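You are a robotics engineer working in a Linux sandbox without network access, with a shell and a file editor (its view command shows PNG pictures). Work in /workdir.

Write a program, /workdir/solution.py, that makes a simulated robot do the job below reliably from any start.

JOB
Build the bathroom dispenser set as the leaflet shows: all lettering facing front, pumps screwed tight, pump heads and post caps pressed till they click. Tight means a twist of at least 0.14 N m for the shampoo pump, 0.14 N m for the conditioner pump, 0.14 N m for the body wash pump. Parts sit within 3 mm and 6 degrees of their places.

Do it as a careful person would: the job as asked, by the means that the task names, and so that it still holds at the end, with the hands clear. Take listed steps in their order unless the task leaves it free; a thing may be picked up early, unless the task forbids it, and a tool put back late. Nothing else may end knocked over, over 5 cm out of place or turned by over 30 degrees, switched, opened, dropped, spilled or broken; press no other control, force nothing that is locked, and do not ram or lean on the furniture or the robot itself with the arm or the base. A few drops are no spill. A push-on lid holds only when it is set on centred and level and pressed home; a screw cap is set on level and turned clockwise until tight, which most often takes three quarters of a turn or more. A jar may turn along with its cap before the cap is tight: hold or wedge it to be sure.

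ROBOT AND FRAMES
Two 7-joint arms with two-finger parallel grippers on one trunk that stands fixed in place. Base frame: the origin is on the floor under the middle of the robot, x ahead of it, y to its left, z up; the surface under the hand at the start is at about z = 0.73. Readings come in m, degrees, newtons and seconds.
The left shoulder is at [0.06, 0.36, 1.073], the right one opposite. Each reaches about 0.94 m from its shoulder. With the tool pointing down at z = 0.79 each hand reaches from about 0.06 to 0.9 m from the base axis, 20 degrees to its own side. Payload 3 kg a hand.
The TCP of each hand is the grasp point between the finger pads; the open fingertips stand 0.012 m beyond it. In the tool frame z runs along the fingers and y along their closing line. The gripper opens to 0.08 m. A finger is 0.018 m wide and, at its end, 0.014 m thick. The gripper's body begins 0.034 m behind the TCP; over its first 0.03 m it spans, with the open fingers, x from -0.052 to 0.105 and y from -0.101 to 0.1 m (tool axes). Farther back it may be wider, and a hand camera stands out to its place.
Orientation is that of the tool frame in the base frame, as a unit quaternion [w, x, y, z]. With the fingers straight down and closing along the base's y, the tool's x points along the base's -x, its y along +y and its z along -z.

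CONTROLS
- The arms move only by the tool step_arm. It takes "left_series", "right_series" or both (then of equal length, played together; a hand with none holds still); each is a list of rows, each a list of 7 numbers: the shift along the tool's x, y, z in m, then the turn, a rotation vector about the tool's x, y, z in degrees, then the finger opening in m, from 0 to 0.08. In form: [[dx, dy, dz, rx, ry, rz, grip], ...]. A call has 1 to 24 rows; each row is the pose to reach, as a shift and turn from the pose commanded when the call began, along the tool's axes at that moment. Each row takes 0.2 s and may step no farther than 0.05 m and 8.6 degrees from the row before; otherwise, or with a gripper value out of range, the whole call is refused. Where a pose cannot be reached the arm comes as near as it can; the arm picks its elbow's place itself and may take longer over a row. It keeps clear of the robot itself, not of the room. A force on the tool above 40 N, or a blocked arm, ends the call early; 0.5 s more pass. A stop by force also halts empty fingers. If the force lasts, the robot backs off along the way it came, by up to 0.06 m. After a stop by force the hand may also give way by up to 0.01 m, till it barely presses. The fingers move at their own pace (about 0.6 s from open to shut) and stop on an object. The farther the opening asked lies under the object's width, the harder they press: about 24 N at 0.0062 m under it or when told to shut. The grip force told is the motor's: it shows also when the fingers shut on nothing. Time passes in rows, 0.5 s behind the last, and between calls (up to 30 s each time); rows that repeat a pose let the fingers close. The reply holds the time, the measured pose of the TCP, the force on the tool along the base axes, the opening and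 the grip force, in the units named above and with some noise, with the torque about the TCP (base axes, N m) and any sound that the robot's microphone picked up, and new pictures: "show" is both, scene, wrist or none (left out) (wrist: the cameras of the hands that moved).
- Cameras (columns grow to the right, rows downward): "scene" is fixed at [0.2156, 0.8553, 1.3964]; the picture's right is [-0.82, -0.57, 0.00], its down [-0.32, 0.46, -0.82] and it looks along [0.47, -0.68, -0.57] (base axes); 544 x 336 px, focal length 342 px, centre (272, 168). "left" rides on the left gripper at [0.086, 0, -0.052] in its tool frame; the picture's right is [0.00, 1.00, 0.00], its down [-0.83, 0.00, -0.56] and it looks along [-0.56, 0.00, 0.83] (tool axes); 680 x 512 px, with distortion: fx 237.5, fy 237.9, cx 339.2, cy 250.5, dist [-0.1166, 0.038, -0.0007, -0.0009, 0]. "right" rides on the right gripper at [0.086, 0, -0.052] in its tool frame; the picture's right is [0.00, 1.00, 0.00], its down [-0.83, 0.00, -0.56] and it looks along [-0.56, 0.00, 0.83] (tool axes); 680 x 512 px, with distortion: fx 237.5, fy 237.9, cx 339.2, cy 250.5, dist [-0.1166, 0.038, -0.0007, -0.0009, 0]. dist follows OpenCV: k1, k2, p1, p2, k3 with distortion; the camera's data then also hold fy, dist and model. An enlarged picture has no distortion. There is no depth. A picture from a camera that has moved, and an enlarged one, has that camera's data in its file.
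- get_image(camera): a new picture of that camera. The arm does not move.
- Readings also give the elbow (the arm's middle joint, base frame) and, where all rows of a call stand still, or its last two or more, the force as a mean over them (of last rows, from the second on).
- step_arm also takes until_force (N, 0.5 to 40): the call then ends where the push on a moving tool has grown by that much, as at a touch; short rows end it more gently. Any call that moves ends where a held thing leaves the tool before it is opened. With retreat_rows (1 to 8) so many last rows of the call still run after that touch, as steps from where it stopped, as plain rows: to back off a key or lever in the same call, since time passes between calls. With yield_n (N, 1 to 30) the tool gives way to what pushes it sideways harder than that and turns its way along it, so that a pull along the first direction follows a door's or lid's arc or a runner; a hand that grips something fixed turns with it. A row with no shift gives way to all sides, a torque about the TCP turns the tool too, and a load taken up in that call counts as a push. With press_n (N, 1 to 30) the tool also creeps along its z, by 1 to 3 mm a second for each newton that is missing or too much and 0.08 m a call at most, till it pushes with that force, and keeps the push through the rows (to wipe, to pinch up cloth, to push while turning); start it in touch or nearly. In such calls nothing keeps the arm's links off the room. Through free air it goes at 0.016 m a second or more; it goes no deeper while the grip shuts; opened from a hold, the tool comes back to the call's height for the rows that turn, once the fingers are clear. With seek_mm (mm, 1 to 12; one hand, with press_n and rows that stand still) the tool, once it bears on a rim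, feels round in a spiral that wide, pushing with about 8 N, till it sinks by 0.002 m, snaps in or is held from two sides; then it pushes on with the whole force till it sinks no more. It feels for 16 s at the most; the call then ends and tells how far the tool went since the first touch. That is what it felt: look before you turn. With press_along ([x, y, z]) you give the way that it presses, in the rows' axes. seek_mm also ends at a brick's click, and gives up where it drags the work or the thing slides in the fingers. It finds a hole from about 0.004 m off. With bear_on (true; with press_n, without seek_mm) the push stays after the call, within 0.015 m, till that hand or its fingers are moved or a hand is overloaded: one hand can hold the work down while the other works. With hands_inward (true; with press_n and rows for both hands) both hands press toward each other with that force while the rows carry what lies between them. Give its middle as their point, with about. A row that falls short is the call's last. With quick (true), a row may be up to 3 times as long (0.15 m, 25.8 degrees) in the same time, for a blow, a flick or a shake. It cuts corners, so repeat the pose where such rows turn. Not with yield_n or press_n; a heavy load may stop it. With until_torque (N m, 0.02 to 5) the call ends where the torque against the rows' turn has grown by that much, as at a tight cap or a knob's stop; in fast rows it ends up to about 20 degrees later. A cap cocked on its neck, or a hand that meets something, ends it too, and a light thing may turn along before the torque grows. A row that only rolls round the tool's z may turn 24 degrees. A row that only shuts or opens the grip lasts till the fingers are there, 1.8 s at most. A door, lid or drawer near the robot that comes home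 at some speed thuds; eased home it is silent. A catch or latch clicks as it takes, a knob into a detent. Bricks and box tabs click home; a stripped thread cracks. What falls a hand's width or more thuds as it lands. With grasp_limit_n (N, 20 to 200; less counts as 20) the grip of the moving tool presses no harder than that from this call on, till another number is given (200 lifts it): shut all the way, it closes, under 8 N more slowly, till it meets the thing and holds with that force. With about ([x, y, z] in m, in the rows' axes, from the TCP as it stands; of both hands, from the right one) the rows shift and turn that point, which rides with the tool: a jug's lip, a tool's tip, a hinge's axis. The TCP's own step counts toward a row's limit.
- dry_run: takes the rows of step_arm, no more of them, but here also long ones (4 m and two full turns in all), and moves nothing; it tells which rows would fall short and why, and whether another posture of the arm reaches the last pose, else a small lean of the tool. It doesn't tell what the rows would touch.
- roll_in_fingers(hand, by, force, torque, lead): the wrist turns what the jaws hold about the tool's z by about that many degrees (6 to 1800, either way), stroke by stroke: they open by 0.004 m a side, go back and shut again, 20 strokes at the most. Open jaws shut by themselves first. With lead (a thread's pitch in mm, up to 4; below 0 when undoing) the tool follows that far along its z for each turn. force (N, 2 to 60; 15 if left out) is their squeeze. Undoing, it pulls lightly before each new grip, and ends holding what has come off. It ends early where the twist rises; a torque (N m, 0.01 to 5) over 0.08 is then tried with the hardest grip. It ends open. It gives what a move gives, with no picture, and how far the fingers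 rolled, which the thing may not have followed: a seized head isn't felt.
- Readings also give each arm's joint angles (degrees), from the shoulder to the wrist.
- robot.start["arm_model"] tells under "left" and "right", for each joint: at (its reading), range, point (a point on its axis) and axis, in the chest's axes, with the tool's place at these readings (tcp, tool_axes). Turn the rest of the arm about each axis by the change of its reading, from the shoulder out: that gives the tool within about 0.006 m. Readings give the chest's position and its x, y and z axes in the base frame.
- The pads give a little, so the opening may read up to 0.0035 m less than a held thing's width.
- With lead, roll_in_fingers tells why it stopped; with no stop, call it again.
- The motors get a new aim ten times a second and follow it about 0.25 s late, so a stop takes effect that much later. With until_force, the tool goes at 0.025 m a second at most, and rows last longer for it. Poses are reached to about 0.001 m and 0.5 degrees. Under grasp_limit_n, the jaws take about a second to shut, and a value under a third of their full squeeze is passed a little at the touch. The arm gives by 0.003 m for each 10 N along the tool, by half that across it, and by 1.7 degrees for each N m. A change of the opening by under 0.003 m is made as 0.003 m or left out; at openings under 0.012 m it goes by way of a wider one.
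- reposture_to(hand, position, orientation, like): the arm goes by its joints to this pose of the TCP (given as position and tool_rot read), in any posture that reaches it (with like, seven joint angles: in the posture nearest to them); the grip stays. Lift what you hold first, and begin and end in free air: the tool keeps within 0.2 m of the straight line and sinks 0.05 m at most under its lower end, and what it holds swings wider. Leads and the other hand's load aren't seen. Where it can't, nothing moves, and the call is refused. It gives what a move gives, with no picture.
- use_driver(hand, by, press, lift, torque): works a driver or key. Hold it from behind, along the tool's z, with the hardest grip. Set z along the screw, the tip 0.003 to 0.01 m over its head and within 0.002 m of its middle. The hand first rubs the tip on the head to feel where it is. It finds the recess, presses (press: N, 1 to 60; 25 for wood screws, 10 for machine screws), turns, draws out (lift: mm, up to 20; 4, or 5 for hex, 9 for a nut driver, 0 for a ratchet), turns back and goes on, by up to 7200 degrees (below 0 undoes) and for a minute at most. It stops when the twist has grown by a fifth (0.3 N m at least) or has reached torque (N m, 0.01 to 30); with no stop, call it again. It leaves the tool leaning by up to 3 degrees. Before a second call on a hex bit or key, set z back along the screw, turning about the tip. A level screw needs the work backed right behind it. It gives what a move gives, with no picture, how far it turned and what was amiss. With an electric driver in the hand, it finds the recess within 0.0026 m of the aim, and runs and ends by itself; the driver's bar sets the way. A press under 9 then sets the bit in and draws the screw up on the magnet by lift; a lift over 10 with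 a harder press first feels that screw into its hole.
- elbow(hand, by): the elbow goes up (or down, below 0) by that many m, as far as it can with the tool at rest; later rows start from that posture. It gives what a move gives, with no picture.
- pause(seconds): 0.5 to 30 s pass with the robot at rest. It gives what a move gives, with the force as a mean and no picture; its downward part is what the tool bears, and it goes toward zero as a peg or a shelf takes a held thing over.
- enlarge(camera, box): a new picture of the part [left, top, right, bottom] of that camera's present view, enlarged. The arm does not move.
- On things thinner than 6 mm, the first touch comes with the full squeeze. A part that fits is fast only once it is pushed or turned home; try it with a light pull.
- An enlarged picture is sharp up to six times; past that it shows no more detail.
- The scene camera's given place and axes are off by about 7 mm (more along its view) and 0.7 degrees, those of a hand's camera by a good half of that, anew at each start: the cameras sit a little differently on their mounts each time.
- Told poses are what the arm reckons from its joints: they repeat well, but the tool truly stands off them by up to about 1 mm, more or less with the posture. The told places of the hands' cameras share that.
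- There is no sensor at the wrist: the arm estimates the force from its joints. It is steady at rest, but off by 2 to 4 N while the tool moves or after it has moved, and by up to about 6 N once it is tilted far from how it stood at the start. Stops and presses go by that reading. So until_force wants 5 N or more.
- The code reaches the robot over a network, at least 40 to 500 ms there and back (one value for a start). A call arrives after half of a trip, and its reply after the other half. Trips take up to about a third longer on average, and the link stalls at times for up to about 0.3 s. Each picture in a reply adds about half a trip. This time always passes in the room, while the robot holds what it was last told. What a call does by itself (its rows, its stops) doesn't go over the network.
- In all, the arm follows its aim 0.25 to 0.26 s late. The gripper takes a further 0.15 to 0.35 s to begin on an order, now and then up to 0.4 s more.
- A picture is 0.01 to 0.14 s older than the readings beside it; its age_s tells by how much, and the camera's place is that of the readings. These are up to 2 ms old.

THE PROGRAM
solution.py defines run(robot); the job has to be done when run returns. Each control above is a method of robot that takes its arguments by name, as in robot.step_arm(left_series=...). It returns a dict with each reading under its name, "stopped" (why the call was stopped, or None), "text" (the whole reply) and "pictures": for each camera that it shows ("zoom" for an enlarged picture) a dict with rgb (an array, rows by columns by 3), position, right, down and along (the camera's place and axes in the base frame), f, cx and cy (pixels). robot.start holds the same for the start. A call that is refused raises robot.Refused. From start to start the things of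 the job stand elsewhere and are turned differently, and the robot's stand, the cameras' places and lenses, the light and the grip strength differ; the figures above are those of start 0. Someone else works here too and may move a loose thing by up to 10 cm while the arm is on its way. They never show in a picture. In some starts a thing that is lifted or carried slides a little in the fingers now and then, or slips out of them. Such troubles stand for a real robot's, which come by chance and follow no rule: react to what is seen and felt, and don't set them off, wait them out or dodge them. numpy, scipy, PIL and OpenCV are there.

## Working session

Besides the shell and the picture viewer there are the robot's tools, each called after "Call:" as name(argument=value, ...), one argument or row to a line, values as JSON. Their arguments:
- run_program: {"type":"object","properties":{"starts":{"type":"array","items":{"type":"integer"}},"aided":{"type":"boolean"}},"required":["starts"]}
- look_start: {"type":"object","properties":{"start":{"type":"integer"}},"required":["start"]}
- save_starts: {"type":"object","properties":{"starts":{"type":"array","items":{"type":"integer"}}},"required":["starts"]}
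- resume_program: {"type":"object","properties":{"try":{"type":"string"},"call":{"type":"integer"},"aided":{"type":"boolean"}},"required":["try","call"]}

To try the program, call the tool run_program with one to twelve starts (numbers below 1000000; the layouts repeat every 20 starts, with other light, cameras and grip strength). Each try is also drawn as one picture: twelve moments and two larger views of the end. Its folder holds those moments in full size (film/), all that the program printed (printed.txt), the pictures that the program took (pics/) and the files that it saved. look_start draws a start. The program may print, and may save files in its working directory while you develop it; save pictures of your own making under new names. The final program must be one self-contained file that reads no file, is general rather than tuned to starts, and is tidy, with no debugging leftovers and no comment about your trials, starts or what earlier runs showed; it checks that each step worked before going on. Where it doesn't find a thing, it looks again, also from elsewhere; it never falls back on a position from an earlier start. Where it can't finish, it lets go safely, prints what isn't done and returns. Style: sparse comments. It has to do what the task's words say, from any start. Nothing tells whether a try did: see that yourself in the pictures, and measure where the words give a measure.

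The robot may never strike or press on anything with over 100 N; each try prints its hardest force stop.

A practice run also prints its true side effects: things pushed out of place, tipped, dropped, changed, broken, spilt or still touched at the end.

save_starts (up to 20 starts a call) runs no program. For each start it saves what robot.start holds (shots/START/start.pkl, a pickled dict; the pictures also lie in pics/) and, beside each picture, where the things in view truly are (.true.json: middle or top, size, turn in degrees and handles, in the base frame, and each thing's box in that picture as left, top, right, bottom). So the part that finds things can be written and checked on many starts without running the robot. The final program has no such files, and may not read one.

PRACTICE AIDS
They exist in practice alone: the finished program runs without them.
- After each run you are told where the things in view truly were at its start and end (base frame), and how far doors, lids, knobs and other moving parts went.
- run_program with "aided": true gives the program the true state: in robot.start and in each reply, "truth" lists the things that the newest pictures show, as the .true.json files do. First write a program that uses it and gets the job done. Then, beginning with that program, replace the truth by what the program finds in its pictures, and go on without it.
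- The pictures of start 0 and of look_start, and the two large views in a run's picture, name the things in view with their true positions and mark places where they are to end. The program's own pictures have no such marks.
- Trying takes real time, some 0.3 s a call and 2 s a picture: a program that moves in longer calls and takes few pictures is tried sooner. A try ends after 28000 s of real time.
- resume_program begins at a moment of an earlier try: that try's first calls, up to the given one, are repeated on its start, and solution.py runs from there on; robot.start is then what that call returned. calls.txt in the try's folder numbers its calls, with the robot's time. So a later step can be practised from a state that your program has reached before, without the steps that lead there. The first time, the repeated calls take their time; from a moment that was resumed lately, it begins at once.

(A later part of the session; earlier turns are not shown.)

```bash
cd /workdir/dev; cat p5_bench.py p6_plan.py
```

```text
# ---------------------------------------------------------------- the bench: what is where, and how to get there

CLOSE = (2, 1.5, 1, 0.7, 0.5)


class Bench:
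    ROOM = 20 * MM

    def __init__(self, robot):
        self.robot, self.level = robot, 0.73
        self.arms = [Arm(robot, 'right'), Arm(robot, 'left')]
        self.stand = Stand('stand', DARK)
        names, xs = ('shampoo', 'conditioner', 'body wash'), (-PITCH, 0, PITCH)
        self.bottles = [Bottle(f'{n} bottle', c, mm(x, POCKET_Y, SEAT))
                        for n, c, x in zip(names, (BROWN, GREEN, LIGHT), xs)]
        self.bar = Bar('lock bar', LIGHT, mm(0, POCKET_Y, POST_TOP))
        self.caps = [Cap(f'{n} post cap', DARK, mm(x, POCKET_Y, CAP_SEAT))
                     for n, x in (('left', -POST_X), ('right', POST_X))]
        self.pumps = [Pump(f'{n} pump', c, mm(x, POCKET_Y, PUMP_SEAT), host)
                      for n, c, x, host in zip(names, (GOLD, DARK, SILVER), xs, self.bottles)]
        self.heads = [Head(f'{n} pump head', c, mm(x, POCKET_Y, HEAD_SEAT), host)
                      for n, c, x, host in zip(names, (GOLD, DARK, SILVER), xs, self.pumps)]
        self.plates = [Plate(f'{n} name plate', c, mm(x, SLOT_Y, SEAT))
                       for n, c, x in zip(names, (BROWN, GREEN, LIGHT), xs)]
        self.plates[1].drop = 5.7
        self.pump_rack, self.plate_rack = PumpRack('pump rack', WOOD), PlateRack('plate rack', WOOD)
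        self.bar_rest = BarRest('rest', WOOD)
        self.parts = [*self.bottles, self.bar, *self.caps, *self.pumps, *self.heads, *self.plates[::2], self.plates[1]]
        self.things = [self.pump_rack, self.stand, *self.bottles, self.plate_rack, self.bar, *self.heads, *self.caps,
                       *self.pumps, *self.plates, self.bar_rest]
        self.table = self.table_size = self.leaflet = None
        self.fixtures, self.views, self.surveys = [], [], 0

    # ---- room

    def solids(self, *but):
        held = [arm.load for arm in self.arms]
        return self.fixtures + [t.solid() for t in self.things if t.pose is not None and t not in (*but, *held)]

    def gaps(self, balls, T, solids, most=ROOM):
        return np.array([shape.gap(balls, inv(O) @ T, most) for shape, O in solids])

    def move_stand(self, T):
        """Notes a new pose of the stand and of what is on it."""
        for part in self.parts:
            if part.placed:
                part.pose = T @ inv(self.stand.pose) @ part.pose
        self.stand.pose = T

    def ceiling(self):
        """A height over all loose things, wherever they may have been moved."""
        return max([self.level + 0.14] + [apply(T, shape.corners())[:, 2].max() for shape, T in self.solids()[len(self.fixtures):]]) + 0.012

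    def route(self, arm, start, goal, balls, solids, floor):
        """The lowest way from start to goal that keeps clear and crosses above floor, as poses to pass, or None.
        The last three are its way down from that height."""
        ends = [(0.7 * self.gaps(balls, T, solids, 0.03) - 1.5 * MM, T[:2, 3]) for T in (start, goal)]
        widening = 0.15 * (np.arange(len(solids)) > 0)

        def clear(T):
            needs = [gaps + widening * np.linalg.norm(T[:2, 3] - place) for gaps, place in ends]
            return (self.gaps(balls, T, solids) >= np.minimum(np.minimum(*needs), 0.75 * self.ROOM)).all()

        def above_floor(T):
            return raised(T, max(0, floor - apply(T, balls[:, :3])[:, 2].min()))

        for lift, out in itertools.product(np.arange(0, 0.3, 0.02), (0, 0.08)):
            a, d = start @ frame(-EZ * out), goal @ frame(-EZ * out)
            b, c = (raised(T, max(above_floor(a)[2, 3], above_floor(d)[2, 3]) + lift - T[2, 3]) for T in (a, d))
            pivots = (c[:3, 3], b[:3, 3], (b + c)[:3, 3] / 2 - 0.05 * EX) if apart(b, c)[1] > 20 else ()
            for turn in [[]] + [[frame(p, b[:3, :3]), frame(p, c[:3, :3])] for p in pivots]:
                vias = [arm.within_reach(T) for T in (a, b, *turn, c, above_floor(d), d)] + [goal]
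                path = [T for p, q in zip([start] + vias, vias) for T in arm.line(p, q, 0.02, eased=False)]
                if all(arm.slack(T) > 0 for T in turn) and all(clear(T) for T in path[::-4] + path):
                    return vias
        return None

    def move(self, arm, goal, low=False):
        """Goes to goal over the top of all loose things, and feels its way down among them."""
        vias = self.route(arm, arm.aim, goal, arm.balls(), self.solids(), 0.0 if low else self.ceiling())
        if vias is None:
            raise Trouble(f'no clear way for the {arm.side} arm')
        if vias[-3][2, 3] - goal[2, 3] < 0.01:
            return arm.go(*vias)
        arm.go(*vias[:-2])
        if arm.feel(*vias[-2:], step=0.012, force=10):
            raise Trouble(f'the {arm.side} hand met something on its way down')

    def travel(self, arm, goal, low=False):
        for other in self.arms:
            if other is not arm and apart(other.aim, other.home)[0] > 0.01:
                self.move(other, other.home)
        self.move(arm, goal, low)

    def viewpoints(self, arm, point, distance, off):
        """Free poses from which the hand's camera sees the point."""
        solids = self.solids()
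        poses = [arm.within_reach(arm.facing(point, distance, yaw, 0, off)) for yaw in range(0, 360, 15)]
        return [T for T in poses if arm.slack(T) > 0 and arm.would_see(T, point)
                and self.gaps(arm.balls(), T, solids).min() > 0.75 * self.ROOM]

    # ---- surveying

    def survey(self):
        """Pictures of the table from each free hand, from other places than the last time."""
        free = [arm for arm in self.arms if not arm.load]
        stops = [(500, 420), (720, 420), (720, 140), (500, 140)] + [(500, -100), (650, -100)] * (len(free) == 1)
        dx, dy, yaw = ((0, 0, 0), (-40, 50, 20), (-20, -50, -20))[self.surveys % 3]
        self.views, self.surveys = [], self.surveys + 1
        for arm in free:
            arm.opening = 0.08
            for x, y in stops:
                self.travel(arm, arm.within_reach(mm(x + dx, arm.sign * (y + dy), 1090, arm.sign * yaw) @ DOWN))
                arm.unwind()
                self.views.append(arm.look(box=[120, 0, 560, 330]))
            if arm.fingers is None:
                arm.lens.table = table_tint(self.views[-4:], self.level)
                arm.sight_fingers()

    def find_stand(self):
        """Finds the stand, with what is on it, in the survey pictures near where it was."""
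        whole, T = Shape(3).include(STAND, ZERO), self.stand.pose
        for part in self.parts:
            if part.placed:
                whole.include(part.shape, part.goal[:3, 3])
        views = nearest(self.views, T[:3, 3], 4)
        for span, turn, step in ((8, 4, 2), (115, 60, 4)):
            guesses = search(whole, [T @ mm(yaw=a) for a in range(-turn, turn + 1, step)], views, span, step, keep=3)
            found, share = max((fit(whole, G, views, reach=(4, 3, 2, 1.5)) for _, G in guesses), key=lambda pair: pair[1])
            note('found', self.stand, found, share)
            if share > 0.5:
                return self.move_stand(found)
        raise Trouble('the stand was not found')

    def take_stock(self, things):
        """Finds these things in the survey pictures."""
        plan = Plan(self.views, self.level)
        if self.table is None:
            self.table, self.table_size = plan.find_table()
        plan.open = plan.inside(self.table @ mm(-35), *(self.table_size - (76, 6)))
        if self.leaflet is None:
            self.leaflet = plan.find_leaflet()
        if self.leaflet is not None:
            plan.open &= ~plan.inside(self.leaflet @ mm(0, 150), 432, 308)
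        self.furnish()
        for solid in self.solids(*things)[1:]:
            plan.explain(*solid)
        moved = []
        for thing in things:
            T = plan.find(thing)
            if T is None and thing.pose is None:
                raise Trouble(f'the {thing.name} was not found')
            if T is not None and not thing.is_at(T):
                note('found', thing, T)
                moved += [thing, *self.set_down_at(plan, thing, T)]
            for item in (thing, *self.kept_in(thing)):
                plan.explain(*item.solid())
        for thing in moved:
            if thing.face:
                thing.fronts = list(range(0, 360, thing.outline))
                for view in self.views:
                    self.read_faces(thing, view)

    def furnish(self):
        """The table's top, which runs on into its neighbours, the wall behind it and the leaflet."""
        length, width = self.table_size
        self.table[2, 3] = self.level
        self.fixtures = [(Shape(1000).box(0, 0, -40, 0, length, 3 * width), self.table),
                         (Shape(1000).box(length / 2 + 50, 0, 0, 900, 100, 3 * width), self.table)]
        if self.leaflet is not None:
            self.fixtures.append((LEAFLET, self.leaflet @ LEAFLET_LEAN))

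    def kept_in(self, rack):
        return [part for part in self.parts if part.rack is rack and part.pose is not None]

    def set_down_at(self, plan, thing, T):
        """Notes the thing's pose and that of what comes with it. Returns the parts that are new."""
        old, thing.pose = thing.pose, T
        if thing is self.bar and old is None:
            self.bar_rest.pose = T @ mm(z=-thing.rest)
        if not thing.slots:
            return []
        if old is not None:
            thing.pose = min(twins(T, 180), key=lambda P: apart(P, old)[1])
            for part in self.kept_in(thing):
                part.pose = thing.pose @ inv(old) @ part.pose
            return []
        found, pumps = plan.find_in(thing), thing is self.pump_rack
        first = found.pop(np.argmax([t[0] - t[1] if pumps else t[0] for _, t in found]))
        found.sort(key=lambda pair: pair[1][2 if pumps else 0])
        for part, (P, _) in zip(self.pumps if pumps else self.plates, [first] + found):
            part.pose, part.rack = P, thing
        return self.kept_in(thing)

    def calibrate(self, arm):
        """Works out how the hand's camera sits, from its fingers and three sides of the stand."""
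        middle = apply(self.stand.pose, 0.03 * EZ)
        poses = self.viewpoints(arm, middle, 0.27, 15)
        views = []
        for roll in (-45, 45, 120):
            self.travel(arm, min(poses, key=lambda T: abs(arm.roll(T) - arm.sign * roll)))
            arm.unwind()
            views.append(arm.look(apply(self.stand.pose, STAND.corners(0.005))))
        T = search(STAND, [self.stand.pose @ mm(yaw=a + d) for a in (0, 180) for d in (-2, 0, 2)], views, 8, 2)[0][1]
        sight = Sight(STAND, T, views, (1, 1, 0.003, 0, 0, 1))
        refine([arm.fingers, sight], (4, 4, 3, 3, 2, 2, 1.5, 1, 0.7), arm.lens)
        sight.views = views + [v for v in self.views if v.lens is arm.lens]
        refine([arm.fingers, sight], (2, 1.5, 1.2, 0.8, 0.6, 0.5), arm.lens)
        note(f'calibrated {arm.side}', self.stand, sight.pose, sight.share, np.round(arm.lens.error * 1000, 1))
        if sight.share < 0.4:
            raise Trouble('the stand does not look as expected')
        self.stand.pose, self.level, arm.calibrated = sight.pose, sight.pose[2, 3], True

    # ---- looking closely

    def sight(self, arm, thing, spread, span, turn=0, view=None):
        """The thing's pose in a close picture, and the share of its outline that shows there."""
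        T = arm.pose @ arm.held if thing is arm.load else thing.pose
        view = view or arm.look(apply(T, thing.shape.corners((span + 2) * MM)))
        others = self.solids(thing)[1:]
        if arm.load and thing is not arm.load:
            others.append((arm.load.shape, arm.pose @ arm.held))
        if span:
            yaws = np.arange(-turn, turn + 1, 3) if thing.outline else [0]
            T = search(thing.shape, [T @ mm(yaw=a) for a in yaws], [view], span, 1, others)[0][1]
        T, share = fit(thing.shape, T, [view], np.array(spread) * (1, 1, 1, 1, 1, bool(thing.outline)), CLOSE, others)
        note('sight', thing, T, share)
        return T, share

    def locate(self, arm, thing):
        """Looks whether the thing is where it was, and notes its exact pose. Returns the picture."""
        view = arm.look(apply(thing.pose, thing.shape.corners(0.01)))
        T, share = self.sight(arm, thing, (1, 1, 4e-4, 0, 0, 1), 8, 9, view)
        if share < 0.45:
            raise Trouble(f'the {thing.name} is not where it was')
        thing.pose = T
        return view

    def read_faces(self, thing, view):
        """Rules out blank faces as the thing's front; once one is left, turns the pose to it."""
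        others = self.solids(thing)[1:]
        for yaw in list(thing.fronts):
            T = thing.pose @ mm(yaw=yaw)
            quality = faces(view.eye(), thing.face, T, others) * view.scale(T[:3, 3])
            if len(thing.fronts) > 1 and quality > 330 and view.shows(face_points(thing.face, T).reshape(-1, 3)).all():
                contrast = lettering(view, thing.face, T)
                note('face', thing, T, contrast, quality)
                if contrast > 0.035:
                    thing.fronts = [yaw]
                elif contrast < 0.018:
                    thing.fronts.remove(yaw)
        if len(thing.fronts) == 1:
            thing.pose, thing.fronts = thing.pose @ mm(yaw=thing.fronts[0]), [0]

    def find_front(self, thing):
        """Looks round the thing till its lettered face is known."""
        been = []
        while len(thing.fronts) > 1:
            middle, others = apply(thing.pose, EZ * MM * np.mean(thing.face[2:])), self.solids(thing)[1:]

            def worth(option):
                arm, T = option
                seen = [faces(arm.eye(T), thing.face, thing.pose @ mm(yaw=yaw), others) for yaw in thing.fronts]
                return np.minimum(seen, 0.35).sum() - abs(arm.roll(T)) / 1e4 - apart(arm.aim, T)[0] / 20

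            options = [(arm, T) for arm in self.arms for distance in (0.2, 0.28)
                       for T in self.viewpoints(arm, middle, distance, -10) if all(apart(T, B)[1] > 20 for B in been)]
            if not options or len(been) > 4:
                raise Trouble(f'the lettering of the {thing.name} was not seen')
            arm, T = max(options, key=worth)
            been.append(T)
            arm.opening = 0.08
            self.travel(arm, T)
            self.read_faces(thing, self.locate(arm, thing))


# ---------------------------------------------------------------- planning

OPEN_TO_TAKE, OPEN_TO_LEAVE = 12 * MM, 8 * MM
Way = collections.namedtuple('Way', 'cost arm grasp start goal')


class Planner(Bench):
    def awkwardness(self, arm, part, T, grasp, lift, play, solids):
        """How near taking or leaving the part at T comes to a limit or a solid; infinite if it can't be done."""
        tool = T @ grasp.pose
        lifted = raised(tool, lift * MM)
        slack = min(arm.slack(tool), arm.slack(lifted))
        if slack < 0:
            return np.inf
        hand, gaps, hover = hand_skin(round(grasp.width + play, 3)), np.inf, arm.hover(tool)
        solids = [solid for solid in solids if not (part.drop and solid[0] is part.shape)] + [(part.shape, T)]
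        for P in (tool, (tool + hover) / 2, hover, lifted):
            gaps = np.minimum(gaps, self.gaps(hand, P, solids, 5 * MM))
            if gaps.min() < 0.3 * MM:
                return np.inf
        return (np.maximum(1 - gaps / (4 * MM), 0) ** 2).sum() + 0.5 * max(1 - slack, 0) ** 2

    def easiest(self, arm, part, T, grasp, lift, play, solids):
        """The least awkward of the poses that are the same as T to the part, with its awkwardness."""
        best, facing = (np.inf, T), 0.0 if part.symmetry else wrap(yaw_of(self.stand.pose) + 90)
        for P in sorted(twins(T, part.symmetry), key=lambda P: abs(wrap(closing_yaw(P @ grasp.pose) - facing))):
            best = min(best, (self.awkwardness(arm, part, P, grasp, lift, play, solids), P), key=lambda pair: pair[0])
            if best[0] < 0.1:
                break
        return best

    def choose(self, part, start, goal, solids=None, arms=None, enough=0.0):
        """The best way to bring the part from start to goal with one grasp."""
        solids = solids or self.solids(part)
        best = Way(np.inf, None, None, start, goal)
        arms = arms or sorted(self.arms, key=lambda arm: arm.stretch(start @ DOWN))
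        for grasp, arm in itertools.product(part.grasps, arms):
            if grasp.dislike + 0.05 < best.cost > enough:
                take, P = self.easiest(arm, part, start, grasp, part.draw, OPEN_TO_TAKE, solids)
                if grasp.dislike + take + 0.05 < best.cost:
                    leave, Q = self.easiest(arm, part, goal, grasp, part.depth + 12, OPEN_TO_LEAVE, solids)
                    best = min(best, Way(grasp.dislike + take + leave, arm, grasp, P, Q), key=lambda way: way.cost)
        return best

    def place_of(self, part, stand=None):
        """Where the part is to be let go."""
        T = (self.stand.pose if stand is None else stand) @ part.goal
        if part.host and part.host.placed:
            T[:2, 3] = part.host.pose[:2, 3]
        return raised(T, part.drop * MM)

    def rehearse(self, stand):
        """How awkward the whole job would be with the stand at this pose."""
        poses = {thing: thing.pose for thing in self.things if thing.pose is not None} | {self.stand: stand}
        total = 0.0
        for part in self.parts:
            goal = self.place_of(part, stand)
            start = poses.pop(part, goal)
            solids = self.fixtures + [(thing.shape, T) for thing, T in poses.items()]
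            cost = np.inf
            for T in twins(start, part.outline) if part.face else [start]:
                if cost > 0.7:
                    cost = min(cost, self.choose(part, T, goal, solids, enough=0.7).cost)
            if cost > 2 and part.patch:
                cost = min(cost, 2 + sum(self.choose(part, T, T, solids, enough=0.7).cost for T in (start, goal)))
            total, poses[part] = total + np.clip(cost - 0.7, 0, 10), stand @ part.goal
        return total

    def free_spots(self, thing, poses, margin):
        """How far the thing's footprint would be from all else at each pose; zero off the table."""
        others = [t for t in self.things if t is not thing and t.pose is not None]
        P = np.concatenate([apply(t.pose, t.shape.table[::3, :3]) for t in others])
        radii = np.concatenate([t.shape.table[::3, 12] for t in others])
        if self.leaflet is not None:
            foot = apply(self.leaflet, np.arange(-0.21, 0.211, 0.01)[:, None] * EX)
            P, radii = np.concatenate([P, foot]), np.concatenate([radii, np.full(len(foot), 0.01)])
        middle, half = thing.shape.bounds
        room = []
        for T in poses:
            on_table = (np.abs(apply(inv(self.table) @ T, thing.shape.corners()))[:, :2] < self.table_size * MM / 2 - margin).all()
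            beyond = np.maximum(np.abs(apply(inv(T), P) - middle) - half, 0)[:, :2]
            room.append(on_table * (np.linalg.norm(beyond, axis=1) - radii).min())
        return np.array(room)

    def carrying_cost(self, T):
        """How awkward it is to bring the stand to T, and how high it has to be lifted for that."""
        way = self.choose(self.stand, self.stand.pose, T, enough=0.8)
        if way.arm is None:
            return np.inf
        start, goal = (raised(P @ way.grasp.pose, self.stand.draw * MM) for P in (way.start, way.goal))
        balls = loaded_hand(way.grasp.width, STAND, inv(way.grasp.pose))
        vias = self.route(way.arm, start, goal, balls, self.solids(self.stand), 0.0)
        return np.inf if vias is None else way.cost + (max(P[2, 3] for P in vias) - start[2, 3]) * (30 + abs(way.grasp.pose[0, 3]) * 1e4)

    def spot_for_stand(self):
        """The cost of the best pose in which the stand faces the robot and both hands can work on it, and that pose."""
        here = self.stand.pose
        poses = [here] + [mm(x, y, self.level / MM, yaw) for x in range(440, 701, 20) for y in range(-160, 161, 20)
                          for yaw in range(-150, -29, 10)]
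        room = self.free_spots(self.stand, poses, 0.02)
        costs = np.array([(wrap(yaw_of(T) + 90) / 50) ** 2 + ((T[0, 3] - 0.52) / 0.13) ** 2 + (T[1, 3] / 0.15) ** 2
                          + 2 * apart(T, here)[0] for T in poses]) + 3 * np.maximum(1 - room / 0.05, 0) ** 2
        costs[1:][room[1:] < 0.012] = np.inf
        costs[0] -= 1.0
        best, tried = (np.inf, here), []
        for k in np.argsort(costs):
            T = poses[k]
            if costs[k] + 0.5 >= best[0] or len(tried) > 11:
                break
            if all(apart(T, O)[0] > 0.035 or apart(T, O)[1] > 15 for O in tried):
                tried.append(T)
                cost = costs[k] + (self.carrying_cost(T) if k else 0.0)
                if cost + 0.3 < best[0]:
                    total = self.rehearse(T)
                    note('spot', self.stand, T, costs[k], room[k], cost - costs[k], total)
                    best = min(best, (cost + total, T), key=lambda pair: pair[0])
        return best

    def bottles_in_the_way(self):
        """The bottles to be set aside so that the stand can be turned, and the stand's spot."""
        poses = {bottle: bottle.pose for bottle in self.bottles}
        cost, spot = self.spot_for_stand()
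        near = sorted(poses, key=lambda bottle: apart(bottle.pose, self.stand.pose)[0])
        aside = []
        for count, bottle in enumerate(near, 1):
            if cost < 4 or apart(bottle.pose, self.stand.pose)[0] > 0.25:
                break
            bottle.pose = None
            without = self.spot_for_stand()
            if without[0] + 1.5 * (count - len(aside)) < cost:
                (cost, spot), aside = without, near[:count]
        for bottle, T in poses.items():
            bottle.pose = T
        return aside, spot

    def stopover(self, part, goal, away_from=()):
        """A free pose on the table by which the part can get to goal."""
        def reached(A, B):
            return any(max(arm.stretch(T @ part.grasps[0].pose) for T in (A, B)) < reach for arm in self.arms)

        reach = max(0.69, *(min(arm.stretch(T @ part.grasps[0].pose) for arm in self.arms) + 0.001 for T in (part.pose, goal)))
        spots = [mm(x, y, self.level / MM) for x in range(400, 781, 20) for y in range(-420, 481, 30)]
        spots = [T for T in spots if reached(part.pose, T) and reached(T, goal) and all(apart(T, O)[0] > 0.21 for O in away_from)]
        room = self.free_spots(part, spots, 0.03)
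        costs = [apart(T, part.pose)[0] + 2 * max(T[0, 3] - 0.62, 0) + 8 * max(0.06 - r, 0) for T, r in zip(spots, room)]
        solids, best = self.solids(part), (np.inf, None)
        for k in [k for k in np.argsort(costs) if room[k] > 0.02][:15]:
            for yaw in turns(part.symmetry, 30):
                T = spots[k] @ mm(yaw=yaw)
                cost = self.choose(part, T, goal, solids, enough=0.3).cost
                if cost < best[0]:
                    cost += self.choose(part, part.pose, T, solids, enough=0.3).cost
                    best = min(best, (cost, T), key=lambda pair: pair[0])
            if best[0] < 1.5:
                break
        if best[1] is None:
            raise Trouble(f'no way was found to bring the {part.name} to its place')
        return best[1]
```

```bash
cd /workdir/dev; cat p7_job.py; cat hook.py x10.py b.sh build.sh dv.py sh.py
```

```text
# ---------------------------------------------------------------- the job

def fit_in_hand(part, T, view, others):
    """The pose of a held part that was at T and may have slid or tipped, and the share of its outline that shows."""
    jaws, turn = mm(*view.tool[:3, 3] / MM, closing_yaw(view.tool)), 0.02 * bool(part.outline)
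    slid = [jaws @ mm(z=z, pitch=pitch) @ inv(jaws) @ T for z in np.arange(-15, 6) for pitch in range(-12, 13, 3)]
    guesses = [(T, 2e-3)] + [(G, 0.02) for _, G in search(part.shape, slid, [view], 0, 1.5, others, 4)]
    fits = [fit(part.shape, G, [view], (1e-4, 7e-4, 2e-3, tip / 3, tip, turn), CLOSE, others, inv(G) @ jaws)
            for G, tip in guesses]
    note('holdfits', None, None, *[f'{s:.2f}/{apart(G, T)[1]:.1f}' for G, s in fits])
    return max(fits, key=lambda pair: pair[1] - 0.035 * apart(pair[0], T)[1])


class Job(Planner):

    # ---- taking and leaving

    def pick(self, part, goal):
        """Takes the part up with a grasp that suits goal. Returns the arm."""
        way = self.choose(part, part.pose, goal)
        if way.arm is None:
            raise Trouble(f'the {part.name} is out of reach')
        arm, part.pose = way.arm, way.start
        note('pick', part, part.pose, arm.side, way.cost, show(way.grasp.pose), round(arm.roll(part.pose @ way.grasp.pose)))
        arm.opening = way.grasp.width + OPEN_TO_TAKE
        self.travel(arm, arm.hover(part.pose @ way.grasp.pose))
        self.locate(arm, part)
        tool = part.pose @ way.grasp.pose
        if arm.feel(tool @ frame(-0.025 * EZ), tool):
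            raise Trouble(f'the fingers met something on the way to the {part.name}')
        arm.grip(0)
        note('gripped', None, None, arm.width * 1000, arm.squeeze)
        if not -0.004 < arm.width - way.grasp.width < 0.002:
            raise Trouble(f'the {part.name} was not gripped')
        arm.load, arm.held, arm.source = part, inv(arm.pose) @ part.pose, (part.pose, part.rack)
        part.rack = None
        arm.go(raised(arm.aim, part.draw * MM))
        return arm

    def let_go(self, arm):
        part, arm.load = arm.load, None
        part.pose = arm.pose @ arm.held
        arm.grip(arm.width + OPEN_TO_LEAVE + MM)

    def check_hold(self, arm):
        """Looks how the part lies in the fingers: as it did, or slid and tipped."""
        part, T = arm.load, arm.pose @ arm.held
        view, others = arm.look(apply(T, part.shape.corners(0.008))), self.solids()[1:]
        note('HOLD', part, T, view, others, arm.pose)
        found, share = fit_in_hand(part, T, view, others)
        note('sight', part, found, share, 'hold', show(inv(T) @ found))
        if share < 0.4:
            raise Trouble(f'the {part.name} does not lie in the fingers as it should')
        arm.held = inv(arm.pose) @ found

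    def leaving_pose(self, arm, goal):
        """Of the poses that are the same as goal to the held part, the best one to leave it in."""
        part = arm.load
        grasp = Grasp(0, inv(arm.held), arm.width)
        cost, T = self.easiest(arm, part, goal, grasp, part.depth + 12, OPEN_TO_LEAVE, self.solids())
        if not np.isfinite(cost):
            raise Trouble(f'the {part.name} cannot be left there as it is held')
        return T

    def set_down(self, arm, goal):
        """Leaves the held part at goal, on the table or in its rack."""
        part, over = arm.load, raised(goal, (arm.load.draw + 5) * MM)
        self.travel(arm, over @ inv(arm.held), low=part is self.stand)
        self.check_hold(arm)
        if arm.feel(raised(goal, 0.004) @ inv(arm.held)):
            arm.go(over @ inv(arm.held))
            raise Trouble(f'something is in the way of the {part.name}')
        arm.go(goal @ inv(arm.held))
        self.let_go(arm)
        arm.go(arm.hover(arm.aim))
        part.pose = goal
        self.locate(arm, part)

    def put_back(self, arm):
        pose, arm.load.rack = arm.source
        self.set_down(arm, pose)

    def shift(self, part, goal):
        """Sets the part down elsewhere on the table."""
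        arm = self.pick(part, goal)
        self.set_down(arm, self.leaving_pose(arm, goal))

    def set_up_stand(self):
        aside, spot = self.bottles_in_the_way()
        for bottle in aside:
            self.find_front(bottle)
            self.shift(bottle, self.stopover(bottle, spot @ bottle.goal, (spot, self.stand.pose)))
        if spot is not self.stand.pose:
            self.shift(self.stand, spot)

    # ---- putting a part in

    def check_stand(self, arm, part):
        """Looks where the stand is, and the part that takes this one."""
        view = arm.look(apply(self.stand.pose, STAND.corners(0.002)))
        for span in (0, 8):
            T, share = self.sight(arm, self.stand, (2e-3, 2e-3, 1e-3, 0, 0, 0.01), span, span // 2, view)
            if share > 0.6:
                break
        else:
            raise Trouble('the stand is not where it was')
        self.move_stand(T)
        if part.host:
            T, share = self.sight(arm, part.host, (1e-3, 1e-3, 0, 0, 0, 0), 0)
            if share < 0.4:
                raise Trouble(f'the {part.host.name} is not where it was')
            part.host.pose = T

    def bears(self, arm, T, poses=()):
        """Goes by the poses to T. Returns whether something keeps the hand from getting down there."""
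        if arm.play([*poses, T, T, T]):
            raise Trouble(f'the {arm.side} hand met too much force')
        note('bears', None, None, np.round((arm.pose[:3, 3] - T[:3, 3]) / MM, 1), np.round(arm.force, 1), len(poses))
        return arm.pose[2, 3] - T[2, 3] > 1.4 * MM

    def lower(self, arm, seat, height):
        """Lowers the held part by light steps, and taps round for the way in where it lands on a rim."""
        for up in np.linspace(height, 0, int(np.ceil(height / 2.6)) + 1)[1:]:
            T = raised(seat, up * MM)
            if self.bears(arm, T) and arm.pose[2, 3] - seat[2, 3] > 1.8 * MM:
                T = raised(T, arm.pose[2, 3] - T[2, 3] - 2.8 * MM)
                for radius in (0.7, 1.3, 1.9, 2.5):
                    angles = np.linspace(0, 2 * np.pi, int(8 * radius) + 2)
                    taps = [mm(radius * np.cos(a), radius * np.sin(a), z) @ T for a in angles for z in (1.5, 0)]
                    if not self.bears(arm, T, taps):
                        break
                else:
                    return False
        return True

    def insert(self, arm, part):
        """Brings the held part over its place, looks and lowers it. Returns whether it went in."""
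        goal = self.leaving_pose(arm, self.place_of(part))
        spin, over = inv(self.place_of(part)) @ goal, raised(goal, (part.depth - part.drop + 12) * MM) @ inv(arm.held)
        balls, solids = arm.balls(), self.solids()
        beside = [arm.within_reach(frame(self.stand.pose[:3, :3] @ (0, way * part.aside * MM, up)) @ over)
                  for up in (0.0, 0.04, 0.09) for way in (-1, 1)]
        free = [T for T in beside if part.aside and self.gaps(balls, T, solids).min() > 0.012]
        self.travel(arm, (free + [over])[0])
        self.check_hold(arm)
        self.check_stand(arm, part)
        place = self.place_of(part) @ spin @ inv(arm.held)
        over = raised(place, (part.depth - part.drop + 12) * MM)
        height = (part.rim or part.depth) - part.drop + 2.5
        if free:
            self.move(arm, over, low=True)
        if not arm.feel(raised(over, -0.006), raised(place, height * MM)):
            if self.lower(arm, raised(place, part.proud * MM), height - part.proud):
                return True
        arm.go(raised(arm.aim, over[2, 3] - arm.aim[2, 3]))
        return False

    def press(self, arm):
        """Pushes down till it clicks. Returns whether it did."""
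        for _ in range(9):
            if 'snap' in arm.sounds or arm.force[2] > 30:
                break
            arm.play([raised(arm.aim, -3 * MM)] * 3)
            note('pressed', None, None, f'{arm.pose[2, 3] / MM:.1f}', np.round(arm.force, 1), arm.sounds)
        arm.play([arm.pose] * 4)
        return 'snap' in arm.sounds

    def free_turn(self, arm, T, way):
        """How far the hand can turn from T: clockwise for way 1, back for -1."""
        solids = self.solids(*self.pumps)
        for angle in range(8, 320, 8):
            P = T @ mm(yaw=way * angle)
            if abs(arm.roll(T) - way * angle) > 146 or self.gaps(arm.balls(), P, solids).min() < MM:
                return angle - 8
        return 312

    def regrip(self, arm, T):
        """Lets go of the collar and takes it anew at T, with the hand turned back."""
        arm.grip(arm.width + 7 * MM)
        back = raised(T, 0.016) @ mm(yaw=-self.free_turn(arm, raised(T, 0.016), -1))
        arm.go(raised(arm.aim, 0.016), back, raised(back, -0.016))
        arm.grip(0)

    def screw(self, arm, part):
        """Turns the pump till the twist stops the hand three times running. Returns whether it did."""
        arm.play([raised(arm.aim, -2 * MM)] * 2)
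        arm.load, part.pose = None, arm.pose @ arm.held
        stops, turned = 0, 0.0
        for _ in range(16):
            room = self.free_turn(arm, arm.aim, 1)
            if room < (48 if turned else 16):
                sunk = min(turned * LEAD / 360, part.proud)
                self.regrip(arm, frame(part.pose[:3, 3] + (15 - sunk) * MM * EZ, arm.aim[:3, :3]))
                room = self.free_turn(arm, arm.aim, 1)
            start = arm.aim
            strokes = [start @ mm(z=a * LEAD / 360, yaw=a) for a in range(8, room + 1, 8)]
            stopped = arm.play(strokes + strokes[-1:], until_torque=0.3)
            angle = arm.roll(start) - arm.roll(arm.pose)
            turned += angle
            stops = 0 if not stopped else stops + 1 if angle < 45 else 1
            note('turned', None, None, turned, f'{arm.pose[2, 3] / MM:.1f}', np.round(arm.force, 1), stops)
            if stops == 3 or turned > 1500:
                break
        arm.load = part
        return stops == 3

    def set_upright(self, arm, plate, side):
        """Pushes a plate upright with the shut fingertips; side is 1 if it leans to the rear, else -1."""
        def tips(y, z):
            point = mm(0, side * y, z + 1.5 * side, 90, -33) @ DOWN
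            return self.stand.pose @ plate.goal @ point @ mm(-9 * side, 0, -10.5 + 1.5 * side)

        arm.grip(0)
        self.travel(arm, tips(11, 36))
        arm.feel(tips(11, 26.5), tips(2, 26.5), step=0.002)
        arm.go(tips(7, 27), tips(7, 36), step=0.005)
        arm.opening = 0.06
        self.travel(arm, arm.hover(self.stand.pose @ plate.goal @ plate.grasps[0].pose))

    def inspect(self, arm, part):
        """How the part sits against its place, and the share of its outline that shows."""
        place = self.stand.pose @ part.goal
        view, others = arm.look(apply(place, part.shape.corners(0.005))), self.solids(part)[1:]
        if isinstance(part, Plate):
            guesses = [place @ frame(0.004 * EZ, rot(EX * lean)) @ mm(z=-4) for lean in (0, -0.18, 0.18)]
            spread = (2e-3, 7e-4, 5e-4, 0.1, 0, 0.03)
        else:
            guesses, spread = [place], (2e-3, 2e-3, 2e-3, 0, 0, 0.05 * bool(part.outline))
        T, share = max((fit(part.shape, G, [view], spread, CLOSE, others) for G in guesses), key=lambda pair: pair[1])
        note('sight', part, T, share, 'placed', show(inv(place) @ T))
        return inv(place) @ T, share

    def confirm(self, arm, part):
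        """Looks whether the part sits in its place."""
        D, share = self.inspect(arm, part)
        for _ in range(4):
            if isinstance(part, Plate) and share > 0.5 and tilt_of(D) > 4:
                self.set_upright(arm, part, np.sign(D[1, 2]))
                D, share = self.inspect(arm, part)
        part.pose = self.stand.pose @ part.goal @ D
        part.placed = share > 0.4 and np.linalg.norm(D[:3, 3]) < 3 * MM and apart(D, frame())[1] < 6
        if not part.placed:
            raise Trouble(f'the {part.name} does not sit in its place')

    def fasten(self, arm, part):
        return self.screw(arm, part) if isinstance(part, Pump) else not part.proud or self.press(arm)

    def install(self, part):
        arm = next((arm for arm in self.arms if arm.load is part), None)
        if arm is None:
            self.find_front(part)
            if part.patch and self.choose(part, part.pose, self.place_of(part)).cost > 2:
                self.shift(part, self.stopover(part, self.place_of(part)))
            arm = self.pick(part, self.place_of(part))
        arm.sounds = ''
        if not any(self.insert(arm, part) and self.fasten(arm, part) for _ in range(3)):
            raise Trouble(f'the {part.name} did not go in')
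        self.let_go(arm)
        arm.go(arm.hover(arm.aim))
        self.confirm(arm, part)
        if part.drop:
            for plate in self.plates[::2]:
                self.confirm(arm, plate)

    # ---- the whole

    def back_off(self, arm):
        if apart(arm.aim, arm.home)[0] > 0.01:
            if not arm.load and arm.squeeze > 4:
                arm.grip(arm.width + OPEN_TO_LEAVE)
            arm.go(arm.hover(arm.aim))

    def recover(self):
        """Backs off and looks over the table anew."""
        for arm in self.arms:
            self.back_off(arm)
        if self.stand.pose is not None and all(arm.calibrated for arm in self.arms):
            self.survey()
            held = [arm.load for arm in self.arms]
            if self.stand not in held:
                self.find_stand()
            self.take_stock([t for t in self.things if t.patch and not t.placed and t not in (self.stand, *held)])

    def look_round(self):
        for thing in self.things:
            thing.pose = None
        self.survey()
        self.take_stock([self.pump_rack, self.stand])
        for arm in self.arms[::-1]:
            self.calibrate(arm)
        self.take_stock([t for t in self.things if t.patch and t is not self.stand])

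    def persist(self, step, *args):
        """Takes the step; after any trouble looks again and tries anew."""
        for tries in range(5):
            try:
                if tries:
                    self.recover()
                return step(*args)
            except Trouble as trouble:
                print(f'Trouble: {trouble}.')
                if tries == 4:
                    raise

    def build(self):
        self.persist(self.look_round)
        self.persist(self.set_up_stand)
        self.assemble()

    def assemble(self):
        for part in self.parts:
            if not part.placed:
                self.persist(self.install, part)
        for arm in self.arms:
            self.travel(arm, arm.home)

# ---- dev hooks
import pickle, time, os
_n=[0]; _calls=[0]; TAG=['']; TRUTH={}; ROBOT=[None]; T0=time.process_time()
_look=Arm.look
def _look2(self,*a,**k):
    v=_look(self,*a,**k); _n[0]+=1
    v.name=f'v{_n[0]:03d}'
    pickle.dump(dict(pic=dict(v.pic_raw,rgb=None),tcp=v.tool[:3,3],opening=v.opening,mount=self.lens.mount,error=self.lens.error.copy(),table=self.lens.table,side=self.side,tag=TAG[0],call=_calls[0],joints=self.joints),open(v.name+'.pkl','wb'))
    return v
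Arm.look=_look2
_vi=View.__init__
def _vi2(self,pic,*a,**k):
    _vi(self,pic,*a,**k); self.pic_raw={k:v for k,v in pic.items() if k!='rgb'}
View.__init__=_vi2
class Spy:
    def __init__(s,r): s.r=r; s.start=r.start; s.Refused=r.Refused; s.t=0; s.took(r.start); ROBOT[0]=s
    def took(s,r):
        s.t=r.get('time_s',s.t)
        if r.get('truth'):
            new=r['truth']; s.seen=new
            tcps=[np.array(r[k+'_position']) for k in('left','right') if k+'_position' in r]
            s.tcps=tcps or s.__dict__.get('tcps',[])
            for k,t in enumerate(new):
                key=t['name']+str(sum(q['name']==t['name'] for q in new[:k])) if t['name']!='post cap' or sum(q['name']=='post cap' for q in new)==2 else None
                old=TRUTH.get(key); TRUTH[key]=t; t['far']=min([np.linalg.norm(p-t['centre']) for p in s.tcps]+[1])>.075
                if key and old and t['far'] and old['far']:
                    d=np.linalg.norm(np.array(t['centre'])-old['centre'])
                    if d>0.004 or abs(wrap(t['yaw']-old['yaw']))>6 or abs(t['tilt']-old['tilt'])>6: print(f"MOVED t{s.t:.0f} {t['name']} by {d*1000:.0f} {old['centre']} y{old['yaw']} -> {t['centre']} y{t['yaw']} tilt {t['tilt']}")
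    def __getattr__(s,n):
        f=getattr(s.r,n)
        def g(**k):
            r=f(**k); _calls[0]+=1; s.took(r)
            extra={a:b for a,b in r.items() if a not in('text','pictures','truth','time_s','stopped') and not a.startswith(('left_','right_','chest')) and 'joints allow' not in a}
            extra={a:b for a,b in extra.items() if not a.startswith('stopped')}
            if n!='enlarge' and (r.get('stopped') or extra or n not in('step_arm','pause')): print(f'      #{_calls[0]} {n}',{a:b for a,b in k.items() if 'series' not in a and n!='reposture_to'},'stopped:',str(r.get('stopped')).split('; the commanded')[0].replace('the force on the tool changed by as much as was asked','touch'),extra)
            return r
        return g
def show(T): return f"({T[0,3]*1000:.1f} {T[1,3]*1000:.1f} {T[2,3]*1000:.1f} y{yaw_of(T):.1f} t{tilt_of(T):.1f})"
def true_of(thing,T):
    name={'stand':'dispenser stand'}.get(thing.name,'post cap' if 'cap' in thing.name else thing.name)
    c=[t for t in ROBOT[0].__dict__.get('seen',[]) if t['name']==name]
    if not c: return ''
    m=apply(T,thing.shape.bounds[0]*(1,1,1)); t=min(c,key=lambda t:np.linalg.norm(np.array(t['centre'])-m))
    if name.endswith('head'): m=apply(T,np.array([0,-.0119,.0102]))
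    d=(m-t['centre'])*1000
    return f" | err {d[0]:.1f} {d[1]:.1f} {d[2]:.1f} y{wrap(yaw_of(T)-t['yaw'],thing.outline or 1e-6):.1f} truetilt {t['tilt']}"
def note(what,thing=None,T=None,*more):
    if what=='HOLD':
        names={id(v):k for k,v in globals().items() if isinstance(v,Shape)}
        return pickle.dump(dict(name=thing.name,T=T,others=[(names[id(s)],O) for s,O in more[1] if id(s) in names],truth=ROBOT[0].__dict__.get('seen')),open(f'hold_{_n[0]}.pkl','wb'))
    print(f'  #{_calls[0]} v{_n[0]} t{ROBOT[0].t:.0f} c{time.process_time()-T0:.0f}',what,thing.name if thing else '',show(T) if T is not None else '',*[f'{m:.3f}' if isinstance(m,(float,np.floating)) else m for m in more],true_of(thing,T) if T is not None and what in('sight','found') or what.startswith('cal') else '',flush=True)
def save_state(J,tag):
    S=dict(things={t.name:(t.pose,t.placed,t.fronts,t.rack and t.rack.name) for t in J.things},top={k:getattr(J,k) for k in('table','table_size','leaflet','level')},
      arms=[({k:v for k,v in a.__dict__.items() if k not in('robot','reply','lens','fingers','load','source')},a.lens.__dict__,a.load and a.load.name) for a in J.arms],call=_calls[0])
    pickle.dump(S,open(f'state_{_calls[0]}.pkl','wb')); print(f'== state {_calls[0]} {tag}')
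def load_state(robot,path):
    S=pickle.load(open(path,'rb')); arms=[]
    for d,l,load in S['arms']:
        a=Arm.__new__(Arm); a.__dict__.update(d); a.robot=robot; a.lens=Lens(l['mount']); a.lens.__dict__.update(l); a.fingers=True; a.calibrated=True; a.source=None; a.sounds=''; a.load=load; arms.append(a)
    it=iter(arms); init=Arm.__init__; new=Arm.__new__
    G=globals(); real=G['Arm']; G['Arm']=lambda r,s:next(it)
    J=Job(robot); G['Arm']=real
    for t in J.things:
        t.pose,t.placed,t.fronts,*r=S['things'][t.name]; t.rack=next((q for q in J.things if r and q.name==r[0]),None)
    for a in arms: a.load=next((t for t in J.things if t.name==a.load),None)
    J.__dict__.update(S['top']); J.furnish(); _calls[0]=S['call']
    return J
_install=Job.install
def _install2(self,part):
    save_state(self,'before '+part.name); return _install(self,part)
Job.install=_install2
import builtins
_log=open('log.txt','w')
def print(*a,**k):
    builtins.print(*a,file=_log,flush=True)
    if str(a[0]).startswith(('Trouble','GAVE','NOT','MOVED','Not','Done')): builtins.print(f'#{_calls[0]}',*[str(x)[:150] for x in a])
def run(robot):
    robot=Spy(robot)
    J=robot.job=load_state(robot,RESUME) if RESUME else Job(robot)
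    try: J.assemble() if RESUME else J.build()
    except Trouble as t: print('GAVE UP',t); save_state(J,'gave up')
    print('NOT PLACED',[p.name for p in J.parts if not p.placed])
#!/bin/bash
# dev build; optional: run-prefix call [main file]
cd /workdir/dev
if [ -n "$1" ]; then echo "RESUME='$(ls -d /workdir/runs/$1*|head -1)/state_$2.pkl'" > _r.py; else echo "RESUME=None" > _r.py; fi
./build.sh hook.py _r.py ${3:-x10.py}
#!/bin/bash
# usage: build.sh [extra files...]   (no extras = production)
cd /workdir/dev
cat p[0-9]*_*.py "$@" > ../solution.py
python3 -m pyflakes ../solution.py 2>/dev/null | head
python3 -c "import ast;ast.parse(open('/workdir/solution.py').read())" && wc -l ../solution.py
import pickle,glob,os,sys,json,time
for f in sorted(glob.glob('/workdir/dev/p[0-9]*_*.py')): exec(compile(open(f).read(),f,'exec'))
from PIL import Image
def rundir(n): return n if isinstance(n,str) else glob.glob(f'/workdir/runs/{n:03d}_*')[0]
def views(run,tag=None,shared=True,nums=None):
    run=rundir(run); out=[]; lenses={}
    pngs=sorted(glob.glob(run+'/pics/*_zoom.png'),key=lambda f:int(os.path.basename(f).split('_')[0]))
    fs=sorted(glob.glob(run+'/v[0-9]*.pkl'),key=lambda f:int(os.path.basename(f)[1:-4]))
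    pngs=pngs[len(pngs)-len(fs):]
    for k,(f,png) in enumerate(zip(fs,pngs)):
        if nums and k+1 not in nums: continue
        d=pickle.load(open(f,'rb'))
        if tag and not any(d['tag'].startswith(t) for t in ([tag] if isinstance(tag,str) else tag)): continue
        L=lenses.setdefault(d['side'],Lens(d['mount'])) if shared else Lens(d['mount'])
        L.error=d['error']
        v=View(dict(d['pic'],rgb=np.array(Image.open(png).convert('RGB'))),L,d['tcp'],d['opening']); v.d=d; v.tag=d['tag']; v.side=d['side']; v.num=k+1
        out.append(v)
    return out
def truth(start):
    T={}
    for c in ['scene','left','right']:
        for t in json.load(open(f'/workdir/shots/{start%20}/pics/000_{c}.true.json'))['things']:
            T[(t['name'],tuple(t['centre']))]=t
    return list(T.values())
def draw(view,items=(),scale=1,others=()):
    im=cv2.resize(view.rgb,None,fx=scale,fy=scale,interpolation=cv2.INTER_CUBIC if scale>1 else cv2.INTER_AREA)
    im=(255*(im/255.)**0.8).astype(np.uint8)
    for shape,T in items:
        Q,uv,n,w=view.edges(shape,T,others)
        for p in uv: cv2.circle(im,tuple(np.round(((p+.5)*scale-.5)*16).astype(int)),11,(255,0,0),-1,cv2.LINE_AA,4)
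    return im
def sheet(name,ims,cols=2,rot=True,labels=None):
    h=max(i.shape[0] for i in ims);w=max(i.shape[1] for i in ims)
    M=np.zeros((-(-len(ims)//cols)*h,cols*w,3),np.uint8)
    for k,i in enumerate(ims):
        M[k//cols*h:k//cols*h+i.shape[0],k%cols*w:k%cols*w+i.shape[1]]=i[::-1,::-1] if rot else i
        if labels: cv2.putText(M,str(labels[k]),(k%cols*w+3,k//cols*h+14),0,.45,(255,255,0),1,cv2.LINE_AA)
    Image.fromarray(M).save(f'/workdir/pics/{name}.png')
def show(T): return f"({T[0,3]*1000:.2f} {T[1,3]*1000:.2f} {T[2,3]*1000:.2f} yaw {yaw_of(T):.2f} tilt {tilt_of(T):.2f})"
def dims(make,par,sets,names=None,iters=6,reach=0.8,verbose=True,free=(1,1,0,0,0,1)):
    from scipy.spatial import cKDTree
    par=dict(par); names=names or list(par)
    for it in range(iters):
        sh=make(**par); rows=[];Js=[];Ws=[]
        shs={k:make(**{**par,k:par[k]+1e-3}) for k in names}
        for S in sets:
            S[0],q=fit(sh,S[0],S[1],free,(reach,reach)); T=S[0]
            for v in S[1]:
                Q,uv,n,w=v.edges(sh,T)
                if not len(Q): continue
                px=max(1.5,reach*MM*v.scale(T[:3,3])); off,tr=find_edges(v,uv,n,px); J=[]
                for k in names:
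                    Q2,uv2,_,_=v.edges(shs[k],T)
                    d,i=cKDTree(Q2).query(Q); uv2=np.where(d[:,None]<1e-5,uv2[i],uv)
                    J.append(((uv2-uv)*n).sum(1)/1e-3)
                Js.append(np.array(J).T);rows.append(off);Ws.append(np.c_[w*tr,np.full(len(w),px*.4)])
        J=np.vstack(Js);e=np.concatenate(rows);W0=np.vstack(Ws);d=np.zeros(len(names))
        for _ in range(8):
            W=W0[:,0]/(1+((e-J@d)/W0[:,1])**2)**2
            d=np.linalg.solve(J.T@(J*W[:,None])+0.3*np.eye(len(d)),J.T@(W*e))
        for k,x in zip(names,d): par[k]+=x
    if verbose: print({k:round(float(v),2) for k,v in par.items()},'rms',np.sqrt((W*(e-J@d)**2).sum()/W.sum()).round(3))
    return par
def tpose(start,name,k=0):
    t=[t for t in truth(start) if t['name']==name][k]; c=np.array(t['centre'])*1000; z=t['foot_top_z'][0]*1000
    T=mm(c[0],c[1],z,t['yaw'])
    if name.endswith('head'): T=T@mm(0,12,0)
    if name.endswith('pump'): T=T@mm(0,0,84)
    return T
def calib(V,side,T0,use=('stand','survey','far'),fingers=True,verbose=True):
    vs=[v for v in V if v.side==side]; lens=vs[0].lens; lens.error=np.zeros(6)
    S=[]
    fv=[v for v in vs if v.tag=='fingers'][0]
    if fingers:
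        if fv.opening is not None: fv.gap=fv.opening; fv.opening=None
        S.append(Sight(finger_edges(fv.gap),fv.tool,[fv],np.zeros(6)))
    st=Sight(STAND,T0,[v for v in vs if v.tag in use],(1,1,.003,0,0,1))
    refine(S+[st],(7,6,5,4,3,2.5,2,1.5,1.2,.8,.6,.6),lens)
    if verbose: print(side,np.round(lens.error*1000,2),show(st.pose),[round(s.share,2) for s in S+[st]])
    return st.pose
def defaults(f):
    import inspect
    return {k:v.default for k,v in inspect.signature(f).parameters.items()}
NAMES=('shampoo','conditioner','body wash')
def tworld(s):
    W={'stand':(STAND,tpose(s,'dispenser stand')),'bar':(BAR,tpose(s,'lock bar'))}
    for i,n in enumerate(NAMES):
        W[f'bottle{i}']=(BOTTLE,tpose(s,n+' bottle')); W[f'pump{i}']=(PUMP,tpose(s,n+' pump')); W[f'head{i}']=(HEAD,tpose(s,n+' pump head')); W[f'plate{i}']=(PLATE,tpose(s,n+' name plate'))
    for k in (0,1): W[f'cap{k}']=(CAP,tpose(s,'post cap',k))
    W['prack']=(PUMP_RACK,W['pump1'][1]@mm(z=-100)); W['nrack']=(PLATE_RACK,W['plate0'][1]@mm(z=-4))
    return W
def survey_runs():
    CAL=pickle.load(open('/workdir/dev/CAL.pkl','rb'))
    for run in sorted(glob.glob('/workdir/runs/01[01]_*')):
        s=int(run.split('start')[1]); V=views(run)
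        for v in V: v.lens.error=CAL[s,v.side]['error']
        yield s,V
_calls=[0]
def note(*a): pass
_src=open('/workdir/dev/hook.py').read(); exec(_src[_src.index('def load_state'):_src.index('_install=Job')])
class _R: Refused=Exception
def state(run,call): return load_state(_R(),glob.glob(f'/workdir/runs/{run}*/state_{call}.pkl')[0])
def surveys():
    """(label, start, views) for every survey on record; only those before anything was moved."""
    for s,V in survey_runs():
        vs=[v for v in V if v.tag in('survey','far')]
        for side in('left','right'):
            q=[v for v in vs if v.side==side]; q[0].lens.table=table_tint(q,.73)
        yield f'old{s}',s,vs
    for run in sorted(glob.glob('/workdir/runs/*')):
        n=int(os.path.basename(run)[:3]); s=int(run.split('start')[1])
        if n<24 or not os.path.exists(run+'/v016.pkl') or pickle.load(open(run+'/v001.pkl','rb'))['call']>10: continue
        every=run.endswith('024_start2')
        V=views(run,nums=None if every else range(1,18))
        for v in V: v.lens.table=v.d['table'] if v.num>9 else v.lens.table
        if not every: 
            d={side:[v for v in V if v.side==side][-1].d for side in('left','right')}
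        yield f'{n}_{s}',s,V[:4]+V[5:9]
        if every:
            for k in range(16,56,8): yield f'{n}_{s}_{k}',s,V[k:k+8]
from dv import *
run=sys.argv[1]; run=glob.glob(f'/workdir/runs/{run}*')[0]; nums=[int(a) for a in sys.argv[2:]]
V=views(run,nums=nums,shared=False); k=1 if len(V)<=4 else .7 if len(V)<=9 else .55
sheet('a',[draw(v,scale=k) for v in V],2 if len(V)<=4 else 3 if len(V)<=9 else 4,labels=[v.num for v in V])
```

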